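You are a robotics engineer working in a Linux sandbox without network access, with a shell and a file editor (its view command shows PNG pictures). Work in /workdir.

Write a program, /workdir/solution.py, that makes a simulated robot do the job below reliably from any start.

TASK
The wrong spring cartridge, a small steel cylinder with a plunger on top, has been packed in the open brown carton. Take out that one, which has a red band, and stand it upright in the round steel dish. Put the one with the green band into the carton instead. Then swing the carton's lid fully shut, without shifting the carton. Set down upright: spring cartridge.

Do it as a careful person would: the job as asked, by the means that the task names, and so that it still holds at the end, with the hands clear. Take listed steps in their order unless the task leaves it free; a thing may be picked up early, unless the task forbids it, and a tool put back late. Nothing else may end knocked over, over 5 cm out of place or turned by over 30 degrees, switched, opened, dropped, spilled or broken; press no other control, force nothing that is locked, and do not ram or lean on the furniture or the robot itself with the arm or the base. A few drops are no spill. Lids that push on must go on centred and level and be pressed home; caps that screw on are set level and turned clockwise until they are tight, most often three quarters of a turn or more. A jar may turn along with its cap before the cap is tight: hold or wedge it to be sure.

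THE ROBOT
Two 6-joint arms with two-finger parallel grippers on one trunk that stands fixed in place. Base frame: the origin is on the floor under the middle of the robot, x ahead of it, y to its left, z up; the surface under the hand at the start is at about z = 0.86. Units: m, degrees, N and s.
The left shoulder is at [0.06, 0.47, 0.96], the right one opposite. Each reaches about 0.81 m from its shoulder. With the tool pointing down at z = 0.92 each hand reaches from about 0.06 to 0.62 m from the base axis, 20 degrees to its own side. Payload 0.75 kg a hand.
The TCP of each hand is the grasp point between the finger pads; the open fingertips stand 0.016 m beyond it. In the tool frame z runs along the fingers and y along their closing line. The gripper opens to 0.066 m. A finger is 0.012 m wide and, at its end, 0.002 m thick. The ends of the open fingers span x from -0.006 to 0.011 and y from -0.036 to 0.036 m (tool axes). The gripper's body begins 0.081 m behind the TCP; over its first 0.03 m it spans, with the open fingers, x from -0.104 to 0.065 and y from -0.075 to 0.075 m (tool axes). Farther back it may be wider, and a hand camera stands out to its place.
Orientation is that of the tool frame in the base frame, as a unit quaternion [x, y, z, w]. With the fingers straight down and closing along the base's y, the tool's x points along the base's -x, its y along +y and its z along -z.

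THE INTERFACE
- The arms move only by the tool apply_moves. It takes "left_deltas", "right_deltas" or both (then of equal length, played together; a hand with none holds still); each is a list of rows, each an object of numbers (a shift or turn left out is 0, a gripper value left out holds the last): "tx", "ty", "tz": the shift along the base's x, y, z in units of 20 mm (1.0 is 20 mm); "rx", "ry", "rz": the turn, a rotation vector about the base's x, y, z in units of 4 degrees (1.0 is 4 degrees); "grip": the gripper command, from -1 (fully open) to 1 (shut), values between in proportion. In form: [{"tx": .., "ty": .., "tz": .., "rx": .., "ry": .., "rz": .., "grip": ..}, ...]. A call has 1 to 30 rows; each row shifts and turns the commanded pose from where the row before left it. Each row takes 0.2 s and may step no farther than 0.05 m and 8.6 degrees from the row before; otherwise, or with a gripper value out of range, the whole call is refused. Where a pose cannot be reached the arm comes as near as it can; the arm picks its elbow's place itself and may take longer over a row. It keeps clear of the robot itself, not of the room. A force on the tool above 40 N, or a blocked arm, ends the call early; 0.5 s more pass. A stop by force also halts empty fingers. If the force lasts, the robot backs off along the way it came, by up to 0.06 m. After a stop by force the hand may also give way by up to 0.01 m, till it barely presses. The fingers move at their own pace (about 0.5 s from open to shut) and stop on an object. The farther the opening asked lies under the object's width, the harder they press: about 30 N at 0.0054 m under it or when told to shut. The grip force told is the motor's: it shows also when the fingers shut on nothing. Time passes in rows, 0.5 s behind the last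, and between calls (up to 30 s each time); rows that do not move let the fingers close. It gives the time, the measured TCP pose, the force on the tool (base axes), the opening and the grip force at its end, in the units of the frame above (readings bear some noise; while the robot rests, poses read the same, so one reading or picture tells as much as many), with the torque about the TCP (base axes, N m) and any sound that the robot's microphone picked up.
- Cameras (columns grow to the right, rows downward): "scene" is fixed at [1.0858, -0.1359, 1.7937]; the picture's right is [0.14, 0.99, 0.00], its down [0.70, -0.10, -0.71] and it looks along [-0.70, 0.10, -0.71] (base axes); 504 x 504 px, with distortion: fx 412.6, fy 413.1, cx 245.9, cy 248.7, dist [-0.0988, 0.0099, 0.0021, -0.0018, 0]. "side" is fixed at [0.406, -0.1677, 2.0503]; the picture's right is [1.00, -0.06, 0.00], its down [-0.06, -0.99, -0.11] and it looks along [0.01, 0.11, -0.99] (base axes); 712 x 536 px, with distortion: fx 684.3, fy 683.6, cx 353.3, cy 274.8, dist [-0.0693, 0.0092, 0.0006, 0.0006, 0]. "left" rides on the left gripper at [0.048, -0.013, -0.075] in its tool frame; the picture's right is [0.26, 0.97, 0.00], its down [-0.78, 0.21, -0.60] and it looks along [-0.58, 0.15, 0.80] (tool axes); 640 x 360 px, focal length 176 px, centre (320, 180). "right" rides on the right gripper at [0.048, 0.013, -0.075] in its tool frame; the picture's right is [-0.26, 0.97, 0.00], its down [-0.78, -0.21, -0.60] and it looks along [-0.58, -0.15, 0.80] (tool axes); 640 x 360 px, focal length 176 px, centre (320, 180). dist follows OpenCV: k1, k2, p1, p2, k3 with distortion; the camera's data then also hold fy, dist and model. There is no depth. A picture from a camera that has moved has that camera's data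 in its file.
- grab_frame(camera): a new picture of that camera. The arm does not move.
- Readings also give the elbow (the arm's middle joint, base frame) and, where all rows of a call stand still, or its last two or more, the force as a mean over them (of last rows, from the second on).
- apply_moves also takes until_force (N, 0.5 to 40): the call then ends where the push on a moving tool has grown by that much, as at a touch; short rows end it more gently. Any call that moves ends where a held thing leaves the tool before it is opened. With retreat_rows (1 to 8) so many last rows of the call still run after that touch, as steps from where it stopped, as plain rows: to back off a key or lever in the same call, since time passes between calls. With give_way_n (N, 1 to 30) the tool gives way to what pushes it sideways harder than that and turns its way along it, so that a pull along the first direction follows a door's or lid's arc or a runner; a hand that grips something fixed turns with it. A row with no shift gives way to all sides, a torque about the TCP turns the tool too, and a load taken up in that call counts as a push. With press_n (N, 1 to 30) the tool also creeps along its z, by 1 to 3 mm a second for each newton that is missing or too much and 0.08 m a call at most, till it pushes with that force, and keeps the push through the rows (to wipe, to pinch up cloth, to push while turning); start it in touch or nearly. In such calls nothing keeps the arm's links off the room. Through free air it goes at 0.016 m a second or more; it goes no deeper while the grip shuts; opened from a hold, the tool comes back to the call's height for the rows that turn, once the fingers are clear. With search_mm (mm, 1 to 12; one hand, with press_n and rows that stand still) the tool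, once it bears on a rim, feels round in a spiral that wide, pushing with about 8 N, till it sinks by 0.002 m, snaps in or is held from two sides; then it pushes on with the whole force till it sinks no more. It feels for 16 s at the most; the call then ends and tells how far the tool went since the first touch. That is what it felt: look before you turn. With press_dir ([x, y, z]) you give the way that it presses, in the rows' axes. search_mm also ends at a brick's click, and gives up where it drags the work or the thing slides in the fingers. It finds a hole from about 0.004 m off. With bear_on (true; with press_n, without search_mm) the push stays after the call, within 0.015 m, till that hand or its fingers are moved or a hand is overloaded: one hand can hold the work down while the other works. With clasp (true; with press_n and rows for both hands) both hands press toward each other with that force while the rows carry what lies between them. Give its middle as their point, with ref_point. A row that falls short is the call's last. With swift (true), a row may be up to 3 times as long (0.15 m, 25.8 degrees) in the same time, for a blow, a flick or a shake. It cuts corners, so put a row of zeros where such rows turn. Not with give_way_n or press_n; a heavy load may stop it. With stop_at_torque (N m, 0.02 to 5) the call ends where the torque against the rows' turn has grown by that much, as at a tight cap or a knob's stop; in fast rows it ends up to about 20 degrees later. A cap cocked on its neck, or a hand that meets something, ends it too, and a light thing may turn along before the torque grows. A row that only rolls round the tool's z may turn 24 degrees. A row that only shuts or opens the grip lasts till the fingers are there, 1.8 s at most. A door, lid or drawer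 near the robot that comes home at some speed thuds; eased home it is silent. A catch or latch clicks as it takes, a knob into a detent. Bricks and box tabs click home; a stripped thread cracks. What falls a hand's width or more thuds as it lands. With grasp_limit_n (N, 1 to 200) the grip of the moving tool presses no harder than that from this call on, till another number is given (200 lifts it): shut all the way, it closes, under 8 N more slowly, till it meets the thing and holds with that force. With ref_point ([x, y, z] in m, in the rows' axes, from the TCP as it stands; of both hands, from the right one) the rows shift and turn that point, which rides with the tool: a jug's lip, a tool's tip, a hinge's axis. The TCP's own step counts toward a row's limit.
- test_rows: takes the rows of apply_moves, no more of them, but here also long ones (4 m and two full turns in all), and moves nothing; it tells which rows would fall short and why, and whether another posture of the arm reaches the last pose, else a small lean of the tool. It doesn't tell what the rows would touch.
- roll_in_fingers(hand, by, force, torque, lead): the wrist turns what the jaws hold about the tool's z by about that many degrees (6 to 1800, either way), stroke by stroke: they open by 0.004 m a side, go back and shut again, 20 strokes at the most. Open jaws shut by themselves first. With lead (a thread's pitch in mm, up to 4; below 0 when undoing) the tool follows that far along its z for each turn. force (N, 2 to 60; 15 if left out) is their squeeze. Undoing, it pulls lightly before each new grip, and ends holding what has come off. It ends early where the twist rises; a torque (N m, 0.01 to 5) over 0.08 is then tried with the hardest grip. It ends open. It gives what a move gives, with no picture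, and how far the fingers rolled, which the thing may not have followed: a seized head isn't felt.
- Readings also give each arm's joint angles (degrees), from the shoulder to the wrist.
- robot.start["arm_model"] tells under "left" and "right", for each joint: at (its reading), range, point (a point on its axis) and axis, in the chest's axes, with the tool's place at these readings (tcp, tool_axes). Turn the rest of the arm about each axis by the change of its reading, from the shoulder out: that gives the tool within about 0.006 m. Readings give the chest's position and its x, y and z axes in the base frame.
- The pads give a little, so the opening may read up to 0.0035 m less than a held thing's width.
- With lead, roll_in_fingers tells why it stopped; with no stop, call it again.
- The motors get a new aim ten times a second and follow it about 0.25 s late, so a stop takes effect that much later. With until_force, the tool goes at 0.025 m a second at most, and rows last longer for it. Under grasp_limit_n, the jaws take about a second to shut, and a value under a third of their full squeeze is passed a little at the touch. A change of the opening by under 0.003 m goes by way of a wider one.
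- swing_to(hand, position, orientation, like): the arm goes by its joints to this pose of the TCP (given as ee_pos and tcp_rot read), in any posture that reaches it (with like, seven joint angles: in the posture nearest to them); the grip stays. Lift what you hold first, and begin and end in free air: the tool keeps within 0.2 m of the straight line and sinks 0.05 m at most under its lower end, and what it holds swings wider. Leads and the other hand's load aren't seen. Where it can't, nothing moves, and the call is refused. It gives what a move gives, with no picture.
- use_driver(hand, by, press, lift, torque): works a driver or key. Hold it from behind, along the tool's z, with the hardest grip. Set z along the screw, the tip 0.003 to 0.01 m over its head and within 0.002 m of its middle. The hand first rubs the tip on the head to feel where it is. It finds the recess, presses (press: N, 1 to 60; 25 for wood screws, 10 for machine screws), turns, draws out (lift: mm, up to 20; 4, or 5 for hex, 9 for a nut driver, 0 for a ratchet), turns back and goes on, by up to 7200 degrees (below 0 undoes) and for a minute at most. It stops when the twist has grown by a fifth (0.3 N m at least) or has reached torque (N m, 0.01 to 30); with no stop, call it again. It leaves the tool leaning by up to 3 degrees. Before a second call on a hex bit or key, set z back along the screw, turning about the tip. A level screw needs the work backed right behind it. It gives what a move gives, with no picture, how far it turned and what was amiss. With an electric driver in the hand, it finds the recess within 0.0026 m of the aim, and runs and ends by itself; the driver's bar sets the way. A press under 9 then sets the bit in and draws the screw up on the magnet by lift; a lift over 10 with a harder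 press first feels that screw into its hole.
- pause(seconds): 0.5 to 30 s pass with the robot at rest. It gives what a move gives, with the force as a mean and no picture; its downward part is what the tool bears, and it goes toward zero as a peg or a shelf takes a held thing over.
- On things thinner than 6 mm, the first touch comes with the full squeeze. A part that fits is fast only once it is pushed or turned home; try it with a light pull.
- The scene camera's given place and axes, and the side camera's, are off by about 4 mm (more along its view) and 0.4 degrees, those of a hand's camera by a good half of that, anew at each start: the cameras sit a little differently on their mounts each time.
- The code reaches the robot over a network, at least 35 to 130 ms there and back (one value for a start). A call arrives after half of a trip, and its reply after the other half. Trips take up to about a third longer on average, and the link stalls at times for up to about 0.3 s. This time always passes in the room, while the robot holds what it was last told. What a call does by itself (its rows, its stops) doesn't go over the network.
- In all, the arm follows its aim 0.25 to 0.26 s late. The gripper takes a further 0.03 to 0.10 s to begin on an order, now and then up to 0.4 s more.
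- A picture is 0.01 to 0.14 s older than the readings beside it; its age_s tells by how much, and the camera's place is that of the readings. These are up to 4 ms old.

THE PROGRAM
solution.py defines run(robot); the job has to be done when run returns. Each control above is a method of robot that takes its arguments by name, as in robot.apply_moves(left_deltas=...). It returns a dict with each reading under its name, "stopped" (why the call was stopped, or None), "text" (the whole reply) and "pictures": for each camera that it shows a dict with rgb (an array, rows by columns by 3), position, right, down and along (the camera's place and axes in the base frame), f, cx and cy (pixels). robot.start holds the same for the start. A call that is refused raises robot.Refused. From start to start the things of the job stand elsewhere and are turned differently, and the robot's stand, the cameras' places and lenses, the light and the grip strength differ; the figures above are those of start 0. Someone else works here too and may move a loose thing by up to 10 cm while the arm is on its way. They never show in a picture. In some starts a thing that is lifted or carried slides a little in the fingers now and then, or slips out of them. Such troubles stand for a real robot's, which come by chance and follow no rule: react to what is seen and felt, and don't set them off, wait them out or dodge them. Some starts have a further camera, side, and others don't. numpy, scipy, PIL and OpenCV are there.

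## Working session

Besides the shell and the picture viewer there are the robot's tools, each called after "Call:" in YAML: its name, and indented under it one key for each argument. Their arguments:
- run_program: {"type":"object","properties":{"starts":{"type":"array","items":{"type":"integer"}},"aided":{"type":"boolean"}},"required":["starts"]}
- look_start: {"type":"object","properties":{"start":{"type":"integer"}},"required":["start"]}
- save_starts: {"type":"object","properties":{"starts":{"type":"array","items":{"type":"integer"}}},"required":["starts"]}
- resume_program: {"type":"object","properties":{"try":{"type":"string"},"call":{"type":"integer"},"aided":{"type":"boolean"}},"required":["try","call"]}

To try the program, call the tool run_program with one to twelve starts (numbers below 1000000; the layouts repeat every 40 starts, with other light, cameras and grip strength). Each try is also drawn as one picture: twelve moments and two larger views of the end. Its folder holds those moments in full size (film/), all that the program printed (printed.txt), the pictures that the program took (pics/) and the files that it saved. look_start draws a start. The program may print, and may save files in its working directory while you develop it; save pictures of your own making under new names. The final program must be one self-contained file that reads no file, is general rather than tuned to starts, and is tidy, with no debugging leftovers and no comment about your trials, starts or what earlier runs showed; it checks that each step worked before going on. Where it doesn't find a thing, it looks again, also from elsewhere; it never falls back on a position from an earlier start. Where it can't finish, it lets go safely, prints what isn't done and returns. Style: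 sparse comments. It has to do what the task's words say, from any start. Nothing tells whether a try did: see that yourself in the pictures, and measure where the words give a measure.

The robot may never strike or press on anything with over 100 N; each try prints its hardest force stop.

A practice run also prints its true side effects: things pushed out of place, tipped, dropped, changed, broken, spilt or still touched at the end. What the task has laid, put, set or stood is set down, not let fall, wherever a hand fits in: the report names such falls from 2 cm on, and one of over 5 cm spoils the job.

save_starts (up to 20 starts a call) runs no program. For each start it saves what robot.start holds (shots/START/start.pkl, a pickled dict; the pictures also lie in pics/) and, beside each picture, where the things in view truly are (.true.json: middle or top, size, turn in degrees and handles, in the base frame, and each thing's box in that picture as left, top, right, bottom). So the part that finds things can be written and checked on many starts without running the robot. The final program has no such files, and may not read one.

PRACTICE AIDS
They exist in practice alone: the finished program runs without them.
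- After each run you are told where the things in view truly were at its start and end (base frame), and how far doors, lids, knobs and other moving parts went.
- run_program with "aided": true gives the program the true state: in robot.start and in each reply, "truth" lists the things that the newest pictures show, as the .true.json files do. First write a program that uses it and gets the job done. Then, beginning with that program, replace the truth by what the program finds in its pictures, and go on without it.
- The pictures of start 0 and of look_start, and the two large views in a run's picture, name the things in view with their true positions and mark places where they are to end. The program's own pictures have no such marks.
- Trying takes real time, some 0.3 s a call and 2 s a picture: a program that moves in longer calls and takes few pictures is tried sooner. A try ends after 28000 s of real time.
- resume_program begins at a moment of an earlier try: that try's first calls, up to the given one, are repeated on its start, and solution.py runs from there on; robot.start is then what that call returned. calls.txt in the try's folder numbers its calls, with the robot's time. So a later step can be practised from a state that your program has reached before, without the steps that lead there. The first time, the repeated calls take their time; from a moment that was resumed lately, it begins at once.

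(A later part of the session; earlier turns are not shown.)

Call:
run_program:
  starts: [121,127,129,102,104,106,108,110,112,114]
  aided: true

```text
start 121: the program ran to its end; ended at 1128 s after 694 calls; force stops 0; side effects: spring cartridge on the floor; spring cartridge was dropped, not set down; spring cartridge was dropped, not set down; picture: runs/030_start121/film.png
truly, at the start (base frame, m): spring cartridge middle [0.45, 0.051, 0.876], turned -90.0 degrees; dish top [0.47, -0.15, 0.874], turned -90.0 degrees; spring cartridge middle [0.24, -0.209, 0.873], turned 157.0 degrees; parts carton middle [0.45, 0.05, 0.916], turned 0.0 degrees; carton lid middle [0.45, 0.161, 1.054], turned to 110.1 degrees (shut 0.0, open 175.0); carton tuck flap middle [0.45, 0.177, 1.128], turned to -4.0 degrees (shut -4.0, open 35.0); lifting lever middle [0.579, 0.321, 1.044], turned to 0.0 degrees (shut 0.0, open 30.0); gauge zero key middle [0.579, 0.385, 0.985], slid to -0.0 (shut 0.0, open 0.002); gauge spindle middle [0.589, 0.385, 0.998], slid to -0.0 (shut 0.0, open 0.03); sample key middle [0.52, 0.52, 0.888], slid to -0.0 (shut 0.0, open 0.002); tare key middle [0.52, 0.546, 0.888], slid to -0.0 (shut 0.0, open 0.002); cartridge plunger middle [0.24, -0.209, 0.892], slid to -0.0 (shut 0.0, open 0.009); height gauge middle [0.615, 0.385, 0.967], turned -90.0 degrees; counting scale middle [0.61, 0.57, 0.886], turned -90.0 degrees; tester power switch middle [0.528, 0.72, 0.895], turned to -35.0 degrees (shut -35.0, open 35.0); bagged timing belt middle [0.627, -0.458, 0.865], turned 6.0 degrees
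truly, at the end (base frame, m): spring cartridge middle [0.469, -0.149, 0.887], turned -34.0 degrees; dish top [0.47, -0.15, 0.874], turned -90.0 degrees; parts carton middle [0.449, 0.029, 0.916], turned 2.0 degrees; carton lid middle [0.444, 0.152, 1.048], turned to 119.0 degrees (shut 0.0, open 175.0); carton tuck flap middle [0.443, 0.179, 1.119], turned to -4.0 degrees (shut -4.0, open 35.0); lifting lever middle [0.579, 0.321, 1.044], turned to 0.0 degrees (shut 0.0, open 30.0); gauge zero key middle [0.579, 0.385, 0.985], slid to -0.0 (shut 0.0, open 0.002); gauge spindle middle [0.589, 0.385, 0.998], slid to -0.0 (shut 0.0, open 0.03); sample key middle [0.52, 0.52, 0.888], slid to -0.0 (shut 0.0, open 0.002); tare key middle [0.52, 0.546, 0.888], slid to -0.0 (shut 0.0, open 0.002); height gauge middle [0.615, 0.385, 0.967], turned -90.0 degrees; counting scale middle [0.61, 0.57, 0.886], turned -90.0 degrees; bagged timing belt middle [0.627, -0.458, 0.865], turned 6.0 degrees; tester power switch middle [0.528, 0.72, 0.895], turned to -35.0 degrees (shut -35.0, open 35.0); cartridge plunger middle [0.469, -0.149, 0.906], slid to -0.0 (shut 0.0, open 0.009)
truly, parts that move: carton lid turns from 0 (shut) to 175 (open) degrees: 110.1 at the start, 110.1 to 119 on the way, 119 at the end; carton tuck flap turns from -4 (shut) to 35 (open) degrees: -4 at the start, -4 to -4 on the way, -4 at the end; lifting lever turns from 0 (shut) to 30 (open) degrees: 0 at the start, 0 to 0 on the way, 0 at the end; gauge zero key slides from 0 (shut) to 2 (open) mm: -0 at the start, -0 to -0 on the way, -0 at the end; gauge spindle slides from 0 (shut) to 30 (open) mm: -0 at the start, -0 to -0 on the way, -0 at the end; sample key slides from 0 (shut) to 2 (open) mm: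 -0 at the start, -0 to -0 on the way, -0 at the end; tare key slides from 0 (shut) to 2 (open) mm: -0 at the start, -0 to -0 on the way, -0 at the end; cartridge plunger slides from 0 (shut) to 9 (open) mm: -0 at the start, -0 to -0 on the way, -0 at the end
Trying again: the hand is held up.
Trying again: the cartridge slipped out of the fingers.
Trying again: the hand is held up.
Trying again: the hand is held up.
Trying again: the hand is held up.
Trying again: the hand is held up.
Trying again: the cartridge slipped out of the fingers.
Trying again: the cartridge is out of sight.
Trying again: the cartridge slipped out of the fingers.
Giving up: the green cartridge can't be found.
Not done: stand the green cartridge in the carton; check that the red one still stands in the dish; shut the lid.

start 127: the program ran to its end; ended at 439 s after 293 calls; force stops 7, the hardest at 40 N; side effects: none; picture: runs/030_start127/film.png
truly, at the start (base frame, m): spring cartridge middle [0.45, 0.051, 0.876], turned -90.0 degrees; dish top [0.453, -0.201, 0.874], turned 6.0 degrees; spring cartridge middle [0.315, -0.242, 0.873], turned 52.0 degrees; parts carton middle [0.45, 0.05, 0.916], turned 0.0 degrees; carton lid middle [0.45, 0.161, 1.054], turned to 110.1 degrees (shut 0.0, open 175.0); carton tuck flap middle [0.45, 0.177, 1.128], turned to -4.0 degrees (shut -4.0, open 35.0); lifting lever middle [0.579, 0.321, 1.044], turned to 0.0 degrees (shut 0.0, open 30.0); gauge zero key middle [0.579, 0.385, 0.985], slid to -0.0 (shut 0.0, open 0.002); gauge spindle middle [0.589, 0.385, 0.998], slid to -0.0 (shut 0.0, open 0.03); cartridge plunger middle [0.315, -0.242, 0.892], slid to -0.0 (shut 0.0, open 0.009); height gauge middle [0.615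, 0.385, 0.967], turned -90.0 degrees; steel parts dish middle [0.453, -0.201, 0.881], turned 6.0 degrees; counting scale middle [0.61, 0.57, 0.886], turned -90.0 degrees; tester power switch middle [0.528, 0.72, 0.895], turned to -35.0 degrees (shut -35.0, open 35.0); bagged timing belt middle [0.627, -0.458, 0.865], turned 6.0 degrees
truly, at the end (base frame, m): spring cartridge middle [0.454, -0.199, 0.887], turned -97.0 degrees; dish top [0.453, -0.201, 0.874], turned 6.0 degrees; spring cartridge middle [0.447, 0.045, 0.876], turned 63.0 degrees; parts carton middle [0.45, 0.05, 0.916], turned 0.0 degrees; carton lid middle [0.45, 0.049, 0.974], turned to 1.1 degrees (shut 0.0, open 175.0); lifting lever middle [0.579, 0.321, 1.044], turned to 0.0 degrees (shut 0.0, open 30.0); gauge spindle middle [0.589, 0.385, 0.998], slid to -0.0 (shut 0.0, open 0.03); cartridge plunger middle [0.454, -0.199, 0.906], slid to -0.0 (shut 0.0, open 0.009); steel parts dish middle [0.453, -0.201, 0.881], turned 6.0 degrees; height gauge middle [0.615, 0.385, 0.967], turned -90.0 degrees; counting scale middle [0.61, 0.57, 0.886], turned -90.0 degrees; tester power switch middle [0.528, 0.72, 0.895], turned to -35.0 degrees (shut -35.0, open 35.0); bagged timing belt middle [0.627, -0.458, 0.865], turned 6.0 degrees; bagged timing belt middle [0.62, -0.33, 0.865], turned 16.0 degrees
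truly, parts that move: carton lid turns from 0 (shut) to 175 (open) degrees: 110.1 at the start, 1.1 to 110.2 on the way, 1.1 at the end; carton tuck flap turns from -4 (shut) to 35 (open) degrees: -4 at the start, -4 to 0.6 on the way, 0.5 at the end; lifting lever turns from 0 (shut) to 30 (open) degrees: 0 at the start, 0 to 0 on the way, 0 at the end; gauge zero key slides from 0 (shut) to 2 (open) mm: -0 at the start, -0 to -0 on the way, -0 at the end; gauge spindle slides from 0 (shut) to 30 (open) mm: -0 at the start, -0 to -0 on the way, -0 at the end; cartridge plunger slides from 0 (shut) to 9 (open) mm: -0 at the start, -0 to 0.1 on the way, -0 at the end; tester power switch turns from -35 (shut) to 35 (open) degrees: -35 at the start, -35 to -35 on the way, -35 at the end; bagged adjusting bolt top turns from 0 (shut) to 70 (open) degrees: 0.3 at the start, 0.3 to 0.3 on the way, 0.3 at the end
Trying again: stopped in row 2 (right hand): the force on the tool passed its limit at 40 N (the readings are from after the stop); the commanded pose is now the measured one.
Trying again: stopped in row 2 (right hand): the force on the tool passed its limit at 40 N (the readings are from after the stop); the commanded pose is now the measured one.
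Trying again: stopped in row 3 (right hand): the force on the tool passed its limit at 40 N (the readings are from after the stop); the commanded pose is now the measured one.
Trying again: stopped in row 3 (right hand): the force on the tool passed its limit at 40 N (the readings are from after the stop); the commanded pose is now the measured one.
Trying again: stopped in row 2 (right hand): the force on the tool passed its limit at 40 N (the readings are from after the stop); the commanded pose is now the measured one.
Trying again: stopped in row 2 (right hand): the force on the tool passed its limit at 40 N (the readings are from after the stop); the commanded pose is now the measured one.
Trying again: stopped in row 1 (right hand): the force on the tool passed its limit at 40 N (the readings are from after the stop); the commanded pose is now the measured one.
Trying again: the cartridge slipped out of the fingers.
Done.

start 129: the program ran to its end; ended at 462 s after 324 calls; force stops 5, the hardest at 40 N; side effects: none; picture: runs/030_start129/film.png
truly, at the start (base frame, m): spring cartridge middle [0.5, 0.001, 0.876], turned -90.0 degrees; dish top [0.493, -0.283, 0.874], turned -67.0 degrees; spring cartridge middle [0.344, -0.227, 0.873], turned 22.0 degrees; parts carton middle [0.5, 0.0, 0.916], turned 0.0 degrees; carton lid middle [0.5, 0.111, 1.054], turned to 110.1 degrees (shut 0.0, open 175.0); cartridge plunger middle [0.344, -0.227, 0.892], slid to -0.0 (shut 0.0, open 0.009); sample key middle [0.57, 0.47, 0.888], slid to -0.0 (shut 0.0, open 0.002); tare key middle [0.57, 0.496, 0.888], slid to -0.0 (shut 0.0, open 0.002); steel parts dish middle [0.493, -0.283, 0.881], turned -67.0 degrees; gauge zero key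 middle [0.629, 0.335, 0.985], slid to -0.0 (shut 0.0, open 0.002); carton tuck flap middle [0.5, 0.127, 1.128], turned to -4.0 degrees (shut -4.0, open 35.0); gauge spindle middle [0.639, 0.335, 0.998], slid to -0.0 (shut 0.0, open 0.03); lifting lever middle [0.629, 0.271, 1.044], turned to 0.0 degrees (shut 0.0, open 30.0); tester power switch middle [0.578, 0.67, 0.895], turned to -35.0 degrees (shut -35.0, open 35.0)
truly, at the end (base frame, m): spring cartridge middle [0.487, -0.285, 0.887], turned 67.0 degrees; dish top [0.493, -0.283, 0.874], turned -67.0 degrees; parts carton middle [0.498, 0.0, 0.916], turned -1.0 degrees; carton lid middle [0.498, -0.001, 0.972], turned to -0.0 degrees (shut 0.0, open 175.0); cartridge plunger middle [0.487, -0.285, 0.906], slid to -0.0 (shut 0.0, open 0.009); sample key middle [0.57, 0.47, 0.888], slid to -0.0 (shut 0.0, open 0.002); tare key middle [0.57, 0.496, 0.888], slid to -0.0 (shut 0.0, open 0.002); steel parts dish middle [0.493, -0.283, 0.881], turned -67.0 degrees; gauge zero key middle [0.629, 0.335, 0.985], slid to -0.0 (shut 0.0, open 0.002); gauge spindle middle [0.639, 0.335, 0.998], slid to -0.0 (shut 0.0, open 0.03); lifting lever middle [0.629, 0.271, 1.044], turned to 0.0 degrees (shut 0.0, open 30.0); tester power switch middle [0.578, 0.67, 0.895], turned to -35.0 degrees (shut -35.0, open 35.0); counting scale middle [0.66, 0.52, 0.886], turned -90.0 degrees
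truly, parts that move: carton lid turns from 0 (shut) to 175 (open) degrees: 110.1 at the start, -0 to 110.6 on the way, -0 at the end; cartridge plunger slides from 0 (shut) to 9 (open) mm: -0 at the start, -0 to 0.4 on the way, -0 at the end; sample key slides from 0 (shut) to 2 (open) mm: -0 at the start, -0 to -0 on the way, -0 at the end; tare key slides from 0 (shut) to 2 (open) mm: -0 at the start, -0 to -0 on the way, -0 at the end; gauge zero key slides from 0 (shut) to 2 (open) mm: -0 at the start, -0 to -0 on the way, -0 at the end; carton tuck flap turns from -4 (shut) to 35 (open) degrees: -4 at the start, -4 to 0.4 on the way, -0.6 at the end; gauge spindle slides from 0 (shut) to 30 (open) mm: -0 at the start, -0 to -0 on the way, -0 at the end; lifting lever turns from 0 (shut) to 30 (open) degrees: 0 at the start, 0 to 0 on the way, 0 at the end
Trying again: stopped in row 3 (right hand): the force on the tool passed its limit at 40 N (the readings are from after the stop); the commanded pose is now the measured one.
Trying again: stopped in row 3 (right hand): the force on the tool passed its limit at 40 N (the readings are from after the stop); the commanded pose is now the measured one.
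Trying again: stopped in row 2 (right hand): the force on the tool passed its limit at 40 N (the readings are from after the stop); the commanded pose is now the measured one.
Trying again: stopped in row 3 (right hand): the force on the tool passed its limit at 40 N (the readings are from after the stop); the commanded pose is now the measured one.
Trying again: stopped in row 3 (right hand): the force on the tool passed its limit at 40 N (the readings are from after the stop); the commanded pose is now the measured one.
Trying again: the cartridge slipped out of the fingers.
Trying again: stopped in row 2 (right hand): the held thing left the tool; the commanded pose is now the measured one.
Done.

start 102: the program ran to its end; ended at 237 s after 154 calls; force stops 0; side effects: none; picture: runs/030_start102/film.png
truly, at the start (base frame, m): spring cartridge middle [0.45, -0.049, 0.876], turned -90.0 degrees; dish top [0.457, -0.309, 0.874], turned -108.0 degrees; spring cartridge middle [0.24, -0.264, 0.873], turned -44.0 degrees; parts carton middle [0.45, -0.05, 0.916], turned 0.0 degrees; carton lid middle [0.45, 0.061, 1.054], turned to 110.1 degrees (shut 0.0, open 175.0); cartridge plunger middle [0.24, -0.264, 0.892], slid to -0.0 (shut 0.0, open 0.009); tare key middle [0.52, 0.446, 0.888], slid to -0.0 (shut 0.0, open 0.002); sample key middle [0.52, 0.42, 0.888], slid to -0.0 (shut 0.0, open 0.002); steel parts dish middle [0.457, -0.309, 0.881], turned -108.0 degrees; gauge zero key middle [0.579, 0.285, 0.985], slid to -0.0 (shut 0.0, open 0.002); gauge spindle middle [0.589, 0.285, 0.998], slid to -0.0 (shut 0.0, open 0.03); tester power switch middle [0.528, 0.62, 0.895], turned to -35.0 degrees (shut -35.0, open 35.0); lifting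 lever middle [0.579, 0.221, 1.044], turned to 0.0 degrees (shut 0.0, open 30.0); counting scale middle [0.61, 0.47, 0.886], turned -90.0 degrees; carton tuck flap middle [0.45, 0.077, 1.128], turned to -4.0 degrees (shut -4.0, open 35.0); bagged timing belt middle [0.62, -0.43, 0.865], turned 16.0 degrees
truly, at the end (base frame, m): spring cartridge middle [0.459, -0.308, 0.887], turned -89.0 degrees; dish top [0.457, -0.309, 0.874], turned -108.0 degrees; parts carton middle [0.45, -0.05, 0.916], turned 0.0 degrees; carton lid middle [0.45, -0.051, 0.972], turned to -0.0 degrees (shut 0.0, open 175.0); cartridge plunger middle [0.459, -0.308, 0.906], slid to -0.0 (shut 0.0, open 0.009); tare key middle [0.52, 0.446, 0.888], slid to -0.0 (shut 0.0, open 0.002); sample key middle [0.52, 0.42, 0.888], slid to -0.0 (shut 0.0, open 0.002); steel parts dish middle [0.457, -0.309, 0.881], turned -108.0 degrees; gauge zero key middle [0.579, 0.285, 0.985], slid to -0.0 (shut 0.0, open 0.002); tester power switch middle [0.528, 0.62, 0.895], turned to -35.0 degrees (shut -35.0, open 35.0); gauge spindle middle [0.589, 0.285, 0.998], slid to -0.0 (shut 0.0, open 0.03); lifting lever middle [0.579, 0.221, 1.044], turned to 0.0 degrees (shut 0.0, open 30.0); counting scale middle [0.61, 0.47, 0.886], turned -90.0 degrees; bagged timing belt middle [0.62, -0.43, 0.865], turned 16.0 degrees; bagged timing belt middle [0.616, -0.358, 0.867], turned -11.0 degrees; height gauge middle [0.615, 0.285, 0.967], turned -90.0 degrees
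truly, parts that move: carton lid turns from 0 (shut) to 175 (open) degrees: 110.1 at the start, -0 to 110.2 on the way, -0 at the end; cartridge plunger slides from 0 (shut) to 9 (open) mm: -0 at the start, -0 to -0 on the way, -0 at the end; tare key slides from 0 (shut) to 2 (open) mm: -0 at the start, -0 to -0 on the way, -0 at the end; sample key slides from 0 (shut) to 2 (open) mm: -0 at the start, -0 to -0 on the way, -0 at the end; gauge zero key slides from 0 (shut) to 2 (open) mm: -0 at the start, -0 to -0 on the way, -0 at the end; gauge spindle slides from 0 (shut) to 30 (open) mm: -0 at the start, -0 to -0 on the way, -0 at the end; tester power switch turns from -35 (shut) to 35 (open) degrees: -35 at the start, -35 to -35 on the way, -35 at the end; lifting lever turns from 0 (shut) to 30 (open) degrees: 0 at the start, 0 to 0 on the way, 0 at the end
Done.

start 104: the program ran to its end; ended at 256 s after 168 calls; force stops 0; side effects: none; picture: runs/030_start104/film.png
truly, at the start (base frame, m): spring cartridge middle [0.45, -0.099, 0.876], turned -90.0 degrees; dish top [0.471, -0.337, 0.874], turned -83.0 degrees; spring cartridge middle [0.336, -0.228, 0.873], turned 141.0 degrees; parts carton middle [0.45, -0.1, 0.916], turned 0.0 degrees; carton lid middle [0.45, 0.011, 1.054], turned to 110.1 degrees (shut 0.0, open 175.0); tare key middle [0.52, 0.396, 0.888], slid to -0.0 (shut 0.0, open 0.002); steel parts dish middle [0.471, -0.337, 0.881], turned -83.0 degrees; cartridge plunger middle [0.336, -0.228, 0.892], slid to -0.0 (shut 0.0, open 0.009); tester power switch middle [0.528, 0.57, 0.895], turned to -35.0 degrees (shut -35.0, open 35.0); sample key middle [0.52, 0.37, 0.888], slid to -0.0 (shut 0.0,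 open 0.002); gauge zero key middle [0.579, 0.235, 0.985], slid to -0.0 (shut 0.0, open 0.002); gauge spindle middle [0.589, 0.235, 0.998], slid to -0.0 (shut 0.0, open 0.03); counting scale middle [0.61, 0.42, 0.886], turned -90.0 degrees; lifting lever middle [0.579, 0.171, 1.044], turned to 0.0 degrees (shut 0.0, open 30.0); sensor tester middle [0.61, 0.62, 0.9], turned -90.0 degrees; bagged timing belt middle [0.62, -0.48, 0.865], turned 16.0 degrees
truly, at the end (base frame, m): spring cartridge middle [0.47, -0.337, 0.887], turned -87.0 degrees; dish top [0.471, -0.337, 0.874], turned -83.0 degrees; parts carton middle [0.45, -0.1, 0.916], turned 0.0 degrees; carton lid middle [0.45, -0.101, 0.972], turned to -0.0 degrees (shut 0.0, open 175.0); cartridge plunger middle [0.47, -0.337, 0.906], slid to -0.0 (shut 0.0, open 0.009); tare key middle [0.52, 0.396, 0.888], slid to -0.0 (shut 0.0, open 0.002); steel parts dish middle [0.471, -0.337, 0.881], turned -83.0 degrees; tester power switch middle [0.528, 0.57, 0.895], turned to -35.0 degrees (shut -35.0, open 35.0); sample key middle [0.52, 0.37, 0.888], slid to -0.0 (shut 0.0, open 0.002); gauge zero key middle [0.579, 0.235, 0.985], slid to -0.0 (shut 0.0, open 0.002); gauge spindle middle [0.589, 0.235, 0.998], slid to -0.0 (shut 0.0, open 0.03); counting scale middle [0.61, 0.42, 0.886], turned -90.0 degrees; lifting lever middle [0.579, 0.171, 1.044], turned to 0.0 degrees (shut 0.0, open 30.0); sensor tester middle [0.61, 0.62, 0.9], turned -90.0 degrees; bagged timing belt middle [0.62, -0.48, 0.865], turned 16.0 degrees; bagged timing belt middle [0.616, -0.408, 0.867], turned -11.0 degrees
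truly, parts that move: carton lid turns from 0 (shut) to 175 (open) degrees: 110.1 at the start, -0 to 110.2 on the way, -0 at the end; tare key slides from 0 (shut) to 2 (open) mm: -0 at the start, -0 to -0 on the way, -0 at the end; cartridge plunger slides from 0 (shut) to 9 (open) mm: -0 at the start, -0 to -0 on the way, -0 at the end; tester power switch turns from -35 (shut) to 35 (open) degrees: -35 at the start, -35 to -35 on the way, -35 at the end; sample key slides from 0 (shut) to 2 (open) mm: -0 at the start, -0 to -0 on the way, -0 at the end; gauge zero key slides from 0 (shut) to 2 (open) mm: -0 at the start, -0 to -0 on the way, -0 at the end; gauge spindle slides from 0 (shut) to 30 (open) mm: -0 at the start, -0 to -0 on the way, -0 at the end; lifting lever turns from 0 (shut) to 30 (open) degrees: 0 at the start, 0 to 0 on the way, 0 at the end
Done.

start 106: the program ran to its end; ended at 247 s after 171 calls; force stops 0; side effects: none; picture: runs/030_start106/film.png
truly, at the start (base frame, m): spring cartridge middle [0.5, -0.099, 0.876], turned -90.0 degrees; dish top [0.506, -0.372, 0.874], turned -95.0 degrees; spring cartridge middle [0.39, -0.331, 0.873], turned 79.0 degrees; parts carton middle [0.5, -0.1, 0.916], turned 0.0 degrees; carton lid middle [0.5, 0.011, 1.054], turned to 110.1 degrees (shut 0.0, open 175.0); cartridge plunger middle [0.39, -0.331, 0.892], slid to -0.0 (shut 0.0, open 0.009); steel parts dish middle [0.506, -0.372, 0.881], turned -95.0 degrees; tare key middle [0.57, 0.396, 0.888], slid to -0.0 (shut 0.0, open 0.002); tester power switch middle [0.578, 0.57, 0.895], turned to -35.0 degrees (shut -35.0, open 35.0); sample key middle [0.57, 0.37, 0.888], slid to -0.0 (shut 0.0, open 0.002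); gauge zero key middle [0.629, 0.235, 0.985], slid to -0.0 (shut 0.0, open 0.002); gauge spindle middle [0.639, 0.235, 0.998], slid to -0.0 (shut 0.0, open 0.03)
truly, at the end (base frame, m): spring cartridge middle [0.506, -0.372, 0.887], turned -92.0 degrees; dish top [0.506, -0.372, 0.874], turned -95.0 degrees; parts carton middle [0.499, -0.099, 0.916], turned 0.0 degrees; carton lid middle [0.499, -0.101, 0.972], turned to -0.0 degrees (shut 0.0, open 175.0); cartridge plunger middle [0.506, -0.372, 0.906], slid to -0.0 (shut 0.0, open 0.009); steel parts dish middle [0.506, -0.372, 0.881], turned -95.0 degrees; tare key middle [0.57, 0.396, 0.888], slid to -0.0 (shut 0.0, open 0.002); tester power switch middle [0.578, 0.57, 0.895], turned to -35.0 degrees (shut -35.0, open 35.0); sample key middle [0.57, 0.37, 0.888], slid to -0.0 (shut 0.0, open 0.002); gauge zero key middle [0.629, 0.235, 0.985], slid to -0.0 (shut 0.0, open 0.002); gauge spindle middle [0.639, 0.235, 0.998], slid to -0.0 (shut 0.0, open 0.03); counting scale middle [0.66, 0.42, 0.886], turned -90.0 degrees
truly, parts that move: carton lid turns from 0 (shut) to 175 (open) degrees: 110.1 at the start, -0 to 110.2 on the way, -0 at the end; cartridge plunger slides from 0 (shut) to 9 (open) mm: -0 at the start, -0 to -0 on the way, -0 at the end; tare key slides from 0 (shut) to 2 (open) mm: -0 at the start, -0 to -0 on the way, -0 at the end; tester power switch turns from -35 (shut) to 35 (open) degrees: -35 at the start, -35 to -35 on the way, -35 at the end; sample key slides from 0 (shut) to 2 (open) mm: -0 at the start, -0 to -0 on the way, -0 at the end; gauge zero key slides from 0 (shut) to 2 (open) mm: -0 at the start, -0 to -0 on the way, -0 at the end; gauge spindle slides from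 0 (shut) to 30 (open) mm: -0 at the start, -0 to -0 on the way, -0 at the end; carton tuck flap turns from -4 (shut) to 35 (open) degrees: -4 at the start, -4 to 0.4 on the way, 0.4 at the end
Done.

start 108: the program ran to its end; ended at 260 s after 166 calls; force stops 0; side effects: none; picture: runs/030_start108/film.png
truly, at the start (base frame, m): spring cartridge middle [0.45, -0.049, 0.876], turned -90.0 degrees; dish top [0.419, -0.305, 0.874], turned -75.0 degrees; spring cartridge middle [0.245, -0.216, 0.873], turned -124.0 degrees; parts carton middle [0.45, -0.05, 0.916], turned 0.0 degrees; carton lid middle [0.45, 0.061, 1.054], turned to 110.1 degrees (shut 0.0, open 175.0); tare key middle [0.52, 0.446, 0.888], slid to -0.0 (shut 0.0, open 0.002); steel parts dish middle [0.419, -0.305, 0.881], turned -75.0 degrees; sample key middle [0.52, 0.42, 0.888], slid to -0.0 (shut 0.0, open 0.002); cartridge plunger middle [0.245, -0.216, 0.892], slid to -0.0 (shut 0.0, open 0.009); tester power switch middle [0.528, 0.62, 0.895], turned to -35.0 degrees (shut -35.0, open 35.0); gauge spindle middle [0.589, 0.285, 0.998], slid to -0.0 (shut 0.0, open 0.03); lifting lever middle [0.579, 0.221, 1.044], turned to 0.0 degrees (shut 0.0, open 30.0); counting scale middle [0.61, 0.47, 0.886], turned -90.0 degrees; carton tuck flap middle [0.45, 0.077, 1.128], turned to -4.0 degrees (shut -4.0, open 35.0); bagged timing belt middle [0.62, -0.43, 0.865], turned 16.0 degrees; height gauge middle [0.615, 0.285, 0.967], turned -90.0 degrees
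truly, at the end (base frame, m): spring cartridge middle [0.42, -0.304, 0.887], turned -90.0 degrees; dish top [0.419, -0.305, 0.874], turned -75.0 degrees; parts carton middle [0.45, -0.05, 0.916], turned 0.0 degrees; carton lid middle [0.45, -0.051, 0.972], turned to -0.0 degrees (shut 0.0, open 175.0); cartridge plunger middle [0.42, -0.304, 0.906], slid to -0.0 (shut 0.0, open 0.009); tare key middle [0.52, 0.446, 0.888], slid to -0.0 (shut 0.0, open 0.002); sample key middle [0.52, 0.42, 0.888], slid to -0.0 (shut 0.0, open 0.002); steel parts dish middle [0.419, -0.305, 0.881], turned -75.0 degrees; tester power switch middle [0.528, 0.62, 0.895], turned to -35.0 degrees (shut -35.0, open 35.0); gauge spindle middle [0.589, 0.285, 0.998], slid to -0.0 (shut 0.0, open 0.03); lifting lever middle [0.579, 0.221, 1.044], turned to 0.0 degrees (shut 0.0, open 30.0); counting scale middle [0.61, 0.47, 0.886], turned -90.0 degrees; bagged timing belt middle [0.62, -0.43, 0.865], turned 16.0 degrees; height gauge middle [0.615, 0.285, 0.967], turned -90.0 degrees; sensor tester middle [0.61, 0.67, 0.9], turned -90.0 degrees
truly, parts that move: carton lid turns from 0 (shut) to 175 (open) degrees: 110.1 at the start, -0 to 110.2 on the way, -0 at the end; tare key slides from 0 (shut) to 2 (open) mm: -0 at the start, -0 to -0 on the way, -0 at the end; sample key slides from 0 (shut) to 2 (open) mm: -0 at the start, -0 to -0 on the way, -0 at the end; cartridge plunger slides from 0 (shut) to 9 (open) mm: -0 at the start, -0 to -0 on the way, -0 at the end; tester power switch turns from -35 (shut) to 35 (open) degrees: -35 at the start, -35 to -35 on the way, -35 at the end; gauge spindle slides from 0 (shut) to 30 (open) mm: -0 at the start, -0 to -0 on the way, -0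 at the end; lifting lever turns from 0 (shut) to 30 (open) degrees: 0 at the start, 0 to 0 on the way, 0 at the end; carton tuck flap turns from -4 (shut) to 35 (open) degrees: -4 at the start, -4 to 0.7 on the way, -0.6 at the end
Done.

start 110: the program ran to its end; ended at 251 s after 150 calls; force stops 0; side effects: none; picture: runs/030_start110/film.png
truly, at the start (base frame, m): spring cartridge middle [0.45, -0.099, 0.876], turned -90.0 degrees; dish top [0.459, -0.342, 0.874], turned 115.0 degrees; spring cartridge middle [0.251, -0.219, 0.873], turned 157.0 degrees; parts carton middle [0.45, -0.1, 0.916], turned 0.0 degrees; carton lid middle [0.45, 0.011, 1.054], turned to 110.1 degrees (shut 0.0, open 175.0); steel parts dish middle [0.459, -0.342, 0.881], turned 115.0 degrees; tare key middle [0.52, 0.396, 0.888], slid to -0.0 (shut 0.0, open 0.002); tester power switch middle [0.528, 0.57, 0.895], turned to -35.0 degrees (shut -35.0, open 35.0); sample key middle [0.52, 0.37, 0.888], slid to -0.0 (shut 0.0, open 0.002); cartridge plunger middle [0.251, -0.219, 0.892], slid to -0.0 (shut 0.0, open 0.009); gauge zero key middle [0.579, 0.235, 0.985], slid to -0.0 (shut 0.0, open 0.002); gauge spindle middle [0.589, 0.235, 0.998], slid to -0.0 (shut 0.0, open 0.03); counting scale middle [0.61, 0.42, 0.886], turned -90.0 degrees; lifting lever middle [0.579, 0.171, 1.044], turned to 0.0 degrees (shut 0.0, open 30.0); sensor tester middle [0.61, 0.62, 0.9], turned -90.0 degrees; bagged timing belt middle [0.62, -0.48, 0.865], turned 16.0 degrees
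truly, at the end (base frame, m): spring cartridge middle [0.459, -0.34, 0.887], turned -90.0 degrees; dish top [0.459, -0.342, 0.874], turned 115.0 degrees; parts carton middle [0.45, -0.1, 0.916], turned 0.0 degrees; carton lid middle [0.45, -0.101, 0.972], turned to -0.0 degrees (shut 0.0, open 175.0); cartridge plunger middle [0.459, -0.34, 0.906], slid to -0.0 (shut 0.0, open 0.009); steel parts dish middle [0.459, -0.342, 0.881], turned 115.0 degrees; tare key middle [0.52, 0.396, 0.888], slid to -0.0 (shut 0.0, open 0.002); tester power switch middle [0.528, 0.57, 0.895], turned to -35.0 degrees (shut -35.0, open 35.0); sample key middle [0.52, 0.37, 0.888], slid to -0.0 (shut 0.0, open 0.002); gauge zero key middle [0.579, 0.235, 0.985], slid to -0.0 (shut 0.0, open 0.002); gauge spindle middle [0.589, 0.235, 0.998], slid to -0.0 (shut 0.0, open 0.03); counting scale middle [0.61, 0.42, 0.886], turned -90.0 degrees; lifting lever middle [0.579, 0.171, 1.044], turned to 0.0 degrees (shut 0.0, open 30.0); sensor tester middle [0.61, 0.62, 0.9], turned -90.0 degrees; bagged timing belt middle [0.62, -0.48, 0.865], turned 16.0 degrees; bagged timing belt middle [0.616, -0.408, 0.867], turned -11.0 degrees
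truly, parts that move: carton lid turns from 0 (shut) to 175 (open) degrees: 110.1 at the start, -0 to 110.2 on the way, -0 at the end; tare key slides from 0 (shut) to 2 (open) mm: -0 at the start, -0 to -0 on the way, -0 at the end; tester power switch turns from -35 (shut) to 35 (open) degrees: -35 at the start, -35 to -35 on the way, -35 at the end; sample key slides from 0 (shut) to 2 (open) mm: -0 at the start, -0 to -0 on the way, -0 at the end; cartridge plunger slides from 0 (shut) to 9 (open) mm: -0 at the start, -0 to -0 on the way, -0 at the end; gauge zero key slides from 0 (shut) to 2 (open) mm: -0 at the start, -0 to -0 on the way, -0 at the end; gauge spindle slides from 0 (shut) to 30 (open) mm: -0 at the start, -0 to -0 on the way, -0 at the end; lifting lever turns from 0 (shut) to 30 (open) degrees: 0 at the start, 0 to 0 on the way, 0 at the end
Done.

start 112: the program ran to its end; ended at 284 s after 184 calls; force stops 0; side effects: none; picture: runs/030_start112/film.png
truly, at the start (base frame, m): spring cartridge middle [0.5, -0.049, 0.876], turned -90.0 degrees; dish top [0.489, -0.256, 0.874], turned -136.0 degrees; spring cartridge middle [0.339, -0.278, 0.873], turned -117.0 degrees; parts carton middle [0.5, -0.05, 0.916], turned 0.0 degrees; carton lid middle [0.5, 0.061, 1.054], turned to 110.1 degrees (shut 0.0, open 175.0); cartridge plunger middle [0.339, -0.278, 0.892], slid to -0.0 (shut 0.0, open 0.009); tare key middle [0.57, 0.446, 0.888], slid to -0.0 (shut 0.0, open 0.002); sample key middle [0.57, 0.42, 0.888], slid to -0.0 (shut 0.0, open 0.002); steel parts dish middle [0.489, -0.256, 0.881], turned -136.0 degrees; tester power switch middle [0.578, 0.62, 0.895], turned to -35.0 degrees (shut -35.0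, open 35.0); gauge spindle middle [0.639, 0.285, 0.998], slid to -0.0 (shut 0.0, open 0.03); lifting lever middle [0.629, 0.221, 1.044], turned to 0.0 degrees (shut 0.0, open 30.0); carton tuck flap middle [0.5, 0.077, 1.128], turned to -4.0 degrees (shut -4.0, open 35.0)
truly, at the end (base frame, m): spring cartridge middle [0.501, -0.252, 0.887], turned -97.0 degrees; dish top [0.489, -0.256, 0.874], turned -136.0 degrees; parts carton middle [0.5, -0.05, 0.916], turned 0.0 degrees; carton lid middle [0.5, -0.051, 0.972], turned to -0.0 degrees (shut 0.0, open 175.0); tare key middle [0.57, 0.446, 0.888], slid to -0.0 (shut 0.0, open 0.002); cartridge plunger middle [0.501, -0.252, 0.906], slid to -0.0 (shut 0.0, open 0.009); sample key middle [0.57, 0.42, 0.888], slid to -0.0 (shut 0.0, open 0.002); steel parts dish middle [0.489, -0.256, 0.881], turned -136.0 degrees; tester power switch middle [0.578, 0.62, 0.895], turned to -35.0 degrees (shut -35.0, open 35.0); gauge spindle middle [0.639, 0.285, 0.998], slid to -0.0 (shut 0.0, open 0.03); lifting lever middle [0.629, 0.221, 1.044], turned to 0.0 degrees (shut 0.0, open 30.0); counting scale middle [0.66, 0.47, 0.886], turned -90.0 degrees
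truly, parts that move: carton lid turns from 0 (shut) to 175 (open) degrees: 110.1 at the start, -0 to 110.2 on the way, -0 at the end; cartridge plunger slides from 0 (shut) to 9 (open) mm: -0 at the start, -0 to -0 on the way, -0 at the end; tare key slides from 0 (shut) to 2 (open) mm: -0 at the start, -0 to -0 on the way, -0 at the end; sample key slides from 0 (shut) to 2 (open) mm: -0 at the start, -0 to -0 on the way, -0 at the end; tester power switch turns from -35 (shut) to 35 (open) degrees: -35 at the start, -35 to -35 on the way, -35 at the end; gauge spindle slides from 0 (shut) to 30 (open) mm: -0 at the start, -0 to -0 on the way, -0 at the end; lifting lever turns from 0 (shut) to 30 (open) degrees: 0 at the start, 0 to 0 on the way, 0 at the end; carton tuck flap turns from -4 (shut) to 35 (open) degrees: -4 at the start, -4 to 0.6 on the way, -0.6 at the end
Trying again: the cartridge is out of sight.
Done.

start 114: the program ran to its end; ended at 271 s after 174 calls; force stops 0; side effects: spring cartridge is still touched; spring cartridge plunger is still touched; picture: runs/030_start114/film.png
truly, at the start (base frame, m): spring cartridge middle [0.45, -0.049, 0.876], turned -90.0 degrees; dish top [0.47, -0.25, 0.874], turned -90.0 degrees; spring cartridge middle [0.342, -0.29, 0.873], turned 103.0 degrees; parts carton middle [0.45, -0.05, 0.916], turned 0.0 degrees; carton lid middle [0.45, 0.061, 1.054], turned to 110.1 degrees (shut 0.0, open 175.0); cartridge plunger middle [0.342, -0.29, 0.892], slid to -0.0 (shut 0.0, open 0.009); tare key middle [0.52, 0.446, 0.888], slid to -0.0 (shut 0.0, open 0.002); sample key middle [0.52, 0.42, 0.888], slid to -0.0 (shut 0.0, open 0.002); tester power switch middle [0.528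, 0.62, 0.895], turned to -35.0 degrees (shut -35.0, open 35.0); gauge zero key middle [0.579, 0.285, 0.985], slid to -0.0 (shut 0.0, open 0.002); gauge spindle middle [0.589, 0.285, 0.998], slid to -0.0 (shut 0.0, open 0.03); lifting lever middle [0.579, 0.221, 1.044], turned to 0.0 degrees (shut 0.0, open 30.0); steel parts dish middle [0.47, -0.25, 0.881], turned -90.0 degrees; counting scale middle [0.61, 0.47, 0.886], turned -90.0 degrees; carton tuck flap middle [0.45, 0.077, 1.128], turned to -4.0 degrees (shut -4.0, open 35.0); bagged timing belt middle [0.62, -0.43, 0.865], turned 16.0 degrees
truly, at the end (base frame, m): spring cartridge middle [0.47, -0.249, 0.887], turned -91.0 degrees; dish top [0.47, -0.25, 0.874], turned -90.0 degrees; spring cartridge middle [0.302, -0.492, 1.121], turned -60.0 degrees; parts carton middle [0.45, -0.05, 0.916], turned 0.0 degrees; carton lid middle [0.45, 0.061, 1.054], turned to 110.2 degrees (shut 0.0, open 175.0); cartridge plunger middle [0.301, -0.491, 1.14], slid to -0.0 (shut 0.0, open 0.009); tare key middle [0.52, 0.446, 0.888], slid to -0.0 (shut 0.0, open 0.002); sample key middle [0.52, 0.42, 0.888], slid to -0.0 (shut 0.0, open 0.002); cartridge plunger middle [0.47, -0.249, 0.906], slid to -0.0 (shut 0.0, open 0.009); gauge zero key middle [0.579, 0.285, 0.985], slid to -0.0 (shut 0.0, open 0.002); tester power switch middle [0.528, 0.62, 0.895], turned to -35.0 degrees (shut -35.0, open 35.0); gauge spindle middle [0.589, 0.285, 0.998], slid to -0.0 (shut 0.0, open 0.03); lifting lever middle [0.579, 0.221, 1.044], turned to 0.0 degrees (shut 0.0, open 30.0); steel parts dish middle [0.47, -0.25, 0.881], turned -90.0 degrees; counting scale middle [0.61, 0.47, 0.886], turned -90.0 degrees; carton tuck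 flap middle [0.45, 0.077, 1.128], turned to -4.0 degrees (shut -4.0, open 35.0)
truly, parts that move: carton lid turns from 0 (shut) to 175 (open) degrees: 110.1 at the start, 110.1 to 110.2 on the way, 110.2 at the end; cartridge plunger slides from 0 (shut) to 9 (open) mm: -0 at the start, -0.1 to -0 on the way, -0 at the end; tare key slides from 0 (shut) to 2 (open) mm: -0 at the start, -0 to -0 on the way, -0 at the end; sample key slides from 0 (shut) to 2 (open) mm: -0 at the start, -0 to -0 on the way, -0 at the end; tester power switch turns from -35 (shut) to 35 (open) degrees: -35 at the start, -35 to -35 on the way, -35 at the end; gauge zero key slides from 0 (shut) to 2 (open) mm: -0 at the start, -0 to -0 on the way, -0 at the end; gauge spindle slides from 0 (shut) to 30 (open) mm: -0 at the start, -0 to -0 on the way, -0 at the end; lifting lever turns from 0 (shut) to 30 (open) degrees: 0 at the start, 0 to 0 on the way, 0 at the end
Trying again: the cartridge is out of sight.
Giving up: no hand can get at the green cartridge.
Not done: stand the green cartridge in the carton; check that the red one still stands in the dish; shut the lid.
```

```bash
cd /workdir; for s in 121 127 129 102 104 106 108 110 112 114; do python br.py 30_$s | sed -E 's/ load \([^)]*\)//g; s/ load None//g' | cut -c1-800; done
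```

```text
030_start121 choose r body dish 9 19:pick 43:off11 43:<the hand is held up.> choose r head dish 8 63:pick gap0.013 88:put dish 101:!!SLIP 101:<the cartridge slipped out of the fingers.> choose r body lay -8 138:pick 174:off8 174:<the hand is held up.> 178:off9 choose r body lay -7 202:pick 236:off16 236:<the hand is held up.> choose r body lay -5 263:pick 299:off12 299:<the hand is held up.> choose r body lay -2 334:pick 365:off9 365:<the hand is held up.> 370:off10 398:!!short row 7 (row 7: the arm is stretched; short by 0.008 m and 0.0 398:!!short row 1 (row 1: the arm is stretched; short by 0.007 m and 0.0 choose r body lay -10 403:pick gap0.0216 445:put lay 472:!!SLIP 472:<the cartridge slipped out of the fingers.> choose l body lay 5 480:pick gap0.0213 513:put lay stand lay stand touc
030_start127 choose r body dish 8 17:pick gap0.021 39:put dish 43:F40 43:put dish 49:F40 49:put dish 53:F40 53:put dish 58:F40 58:put dish 64:F40 64:put dish 70:F40 70:put dish 78:F40 78:put dish touch 1 choose r body stand 16 144:pick gap0.0214 164:put stand touch 2 choose r head carton 1 204:pick gap0.0128 228:put carton 232:!!SLIP 232:<the cartridge slipped out of the fingers.> choose l body carton -2 240:pick gap0.021 277:put carton touch 0 381:swing_lid lidseen 0.0 3.8 open 0.34 410:press_lid touch -5 lidseen 0.0 1.1 open 0.25 438:<Done.> 438 DONE 293 {[([454, -199, 887], 0), ([447, 45, 876], 0)], [453, -201], [450, 50, 0.0], 1.1}
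030_start129 choose r body dish 8 18:pick gap0.021 44:put dish 46:F40 51:F40 58:F40 62:F40 67:F40 75:<the cartridge slipped out of the fingers.> 76:!!SLIP 76:<stopped in row 2 (right hand): the held thing left> choose r body lay -8 89:pick gap0.0216 128:put lay touch -1 choose r body stand 7 186:pick gap0.0212 206:put stand touch -1 choose r body dish 20 249:pick gap0.0214 268:put dish touch -7 choose r head carton 11 323:pick gap0.013 339:put carton touch -3 404:swing_lid lidseen 3.0 3.9 open 0.4 434:press_lid touch 2 lidseen 0.0 -0.0 open 0.4 461:<Done.> 461 DONE 324 {[([487, -285, 887], 0)], [493, -283], [498, 0, -1.0], -0.0}
030_start102 choose r body dish 15 17:pick gap0.0213 45:put dish touch -1 choose r body carton 16 99:pick gap0.021 114:put carton touch -2 181:swing_lid lidseen 3.0 3.9 open 0.38 211:press_lid touch 3 lidseen 0.0 -0.0 open 0.26 237:<Done.> 237 DONE 154 {[([459, -308, 887], 0)], [457, -309], [450, -50, 0.0], -0.0}
030_start104 choose r body dish 18 15:pick gap0.021 45:put dish touch 1 choose r body carton 17 97:pick gap0.021 116:put carton touch -2 195:swing_lid lidseen 3.0 3.8 open 0.19 225:press_lid touch -4 lidseen 0.0 -0.0 open 0.23 256:<Done.> 256 DONE 168 {[([470, -337, 887], 0)], [471, -337], [450, -100, 0.0], -0.0}
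030_start106 choose r body dish 15 16:pick gap0.0211 45:put dish touch 1 choose r body carton 15 97:pick gap0.0211 116:put carton touch 3 191:swing_lid lidseen 0.0 0.9 open 0.25 222:press_lid touch 2 lidseen 0.0 -0.0 open 0.25 246:<Done.> 246 DONE 171 {[([506, -372, 887], 0)], [506, -372], [499, -99, 0.0], -0.0}
030_start108 choose r body dish 16 18:pick gap0.0216 50:put dish touch -1 choose r body carton 16 109:pick gap0.0216 126:put carton touch -2 200:swing_lid lidseen 3.0 3.8 open 0.35 230:press_lid touch -3 lidseen 0.0 -0.0 open 0.42 259:<Done.> 259 DONE 166 {[([420, -304, 887], 0)], [419, -305], [450, -50, 0.0], -0.0}
030_start110 choose r body dish 17 17:pick gap0.0211 49:put dish touch -2 choose r body carton 17 106:pick gap0.0211 122:put carton touch -1 189:swing_lid lidseen 3.0 3.8 open 0.26 220:press_lid touch 0 lidseen 0.0 -0.0 open 0.27 251:<Done.> 251 DONE 150 {[([459, -340, 887], 0)], [459, -342], [450, -100, 0.0], -0.0}
030_start112 choose r body dish 13 18:pick 39:<the cartridge is out of sight.> choose r head dish 11 58:pick gap0.013 86:put dish touch -2 choose r body carton 10 145:pick gap0.0211 162:put carton touch -2 227:swing_lid lidseen 3.0 3.8 open 0.4 258:press_lid touch -1 lidseen 0.0 -0.0 open 0.39 284:<Done.> 284 DONE 184 {[([501, -252, 887], 0)], [489, -256], [500, -50, 0.0], -0.0}
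030_start114 choose r body dish 15 15:pick gap0.0211 42:put dish touch -1 choose r body carton 15 95:pick 106:<the cartridge is out of sight.> choose r head carton 13 120:pick gap0.0119 142:put carton touch -5 254:off9 choose None 254:<Giving up: no hand can get at the green cartridge.> 265:off10 271:<Not done: stand the green cartridge in the carton;> 271 DONE 174 {[([470, -249, 887], 0), ([302, -492, 1121], 4)], [470, -250], [450, -50, 0.0], 110.2}
```

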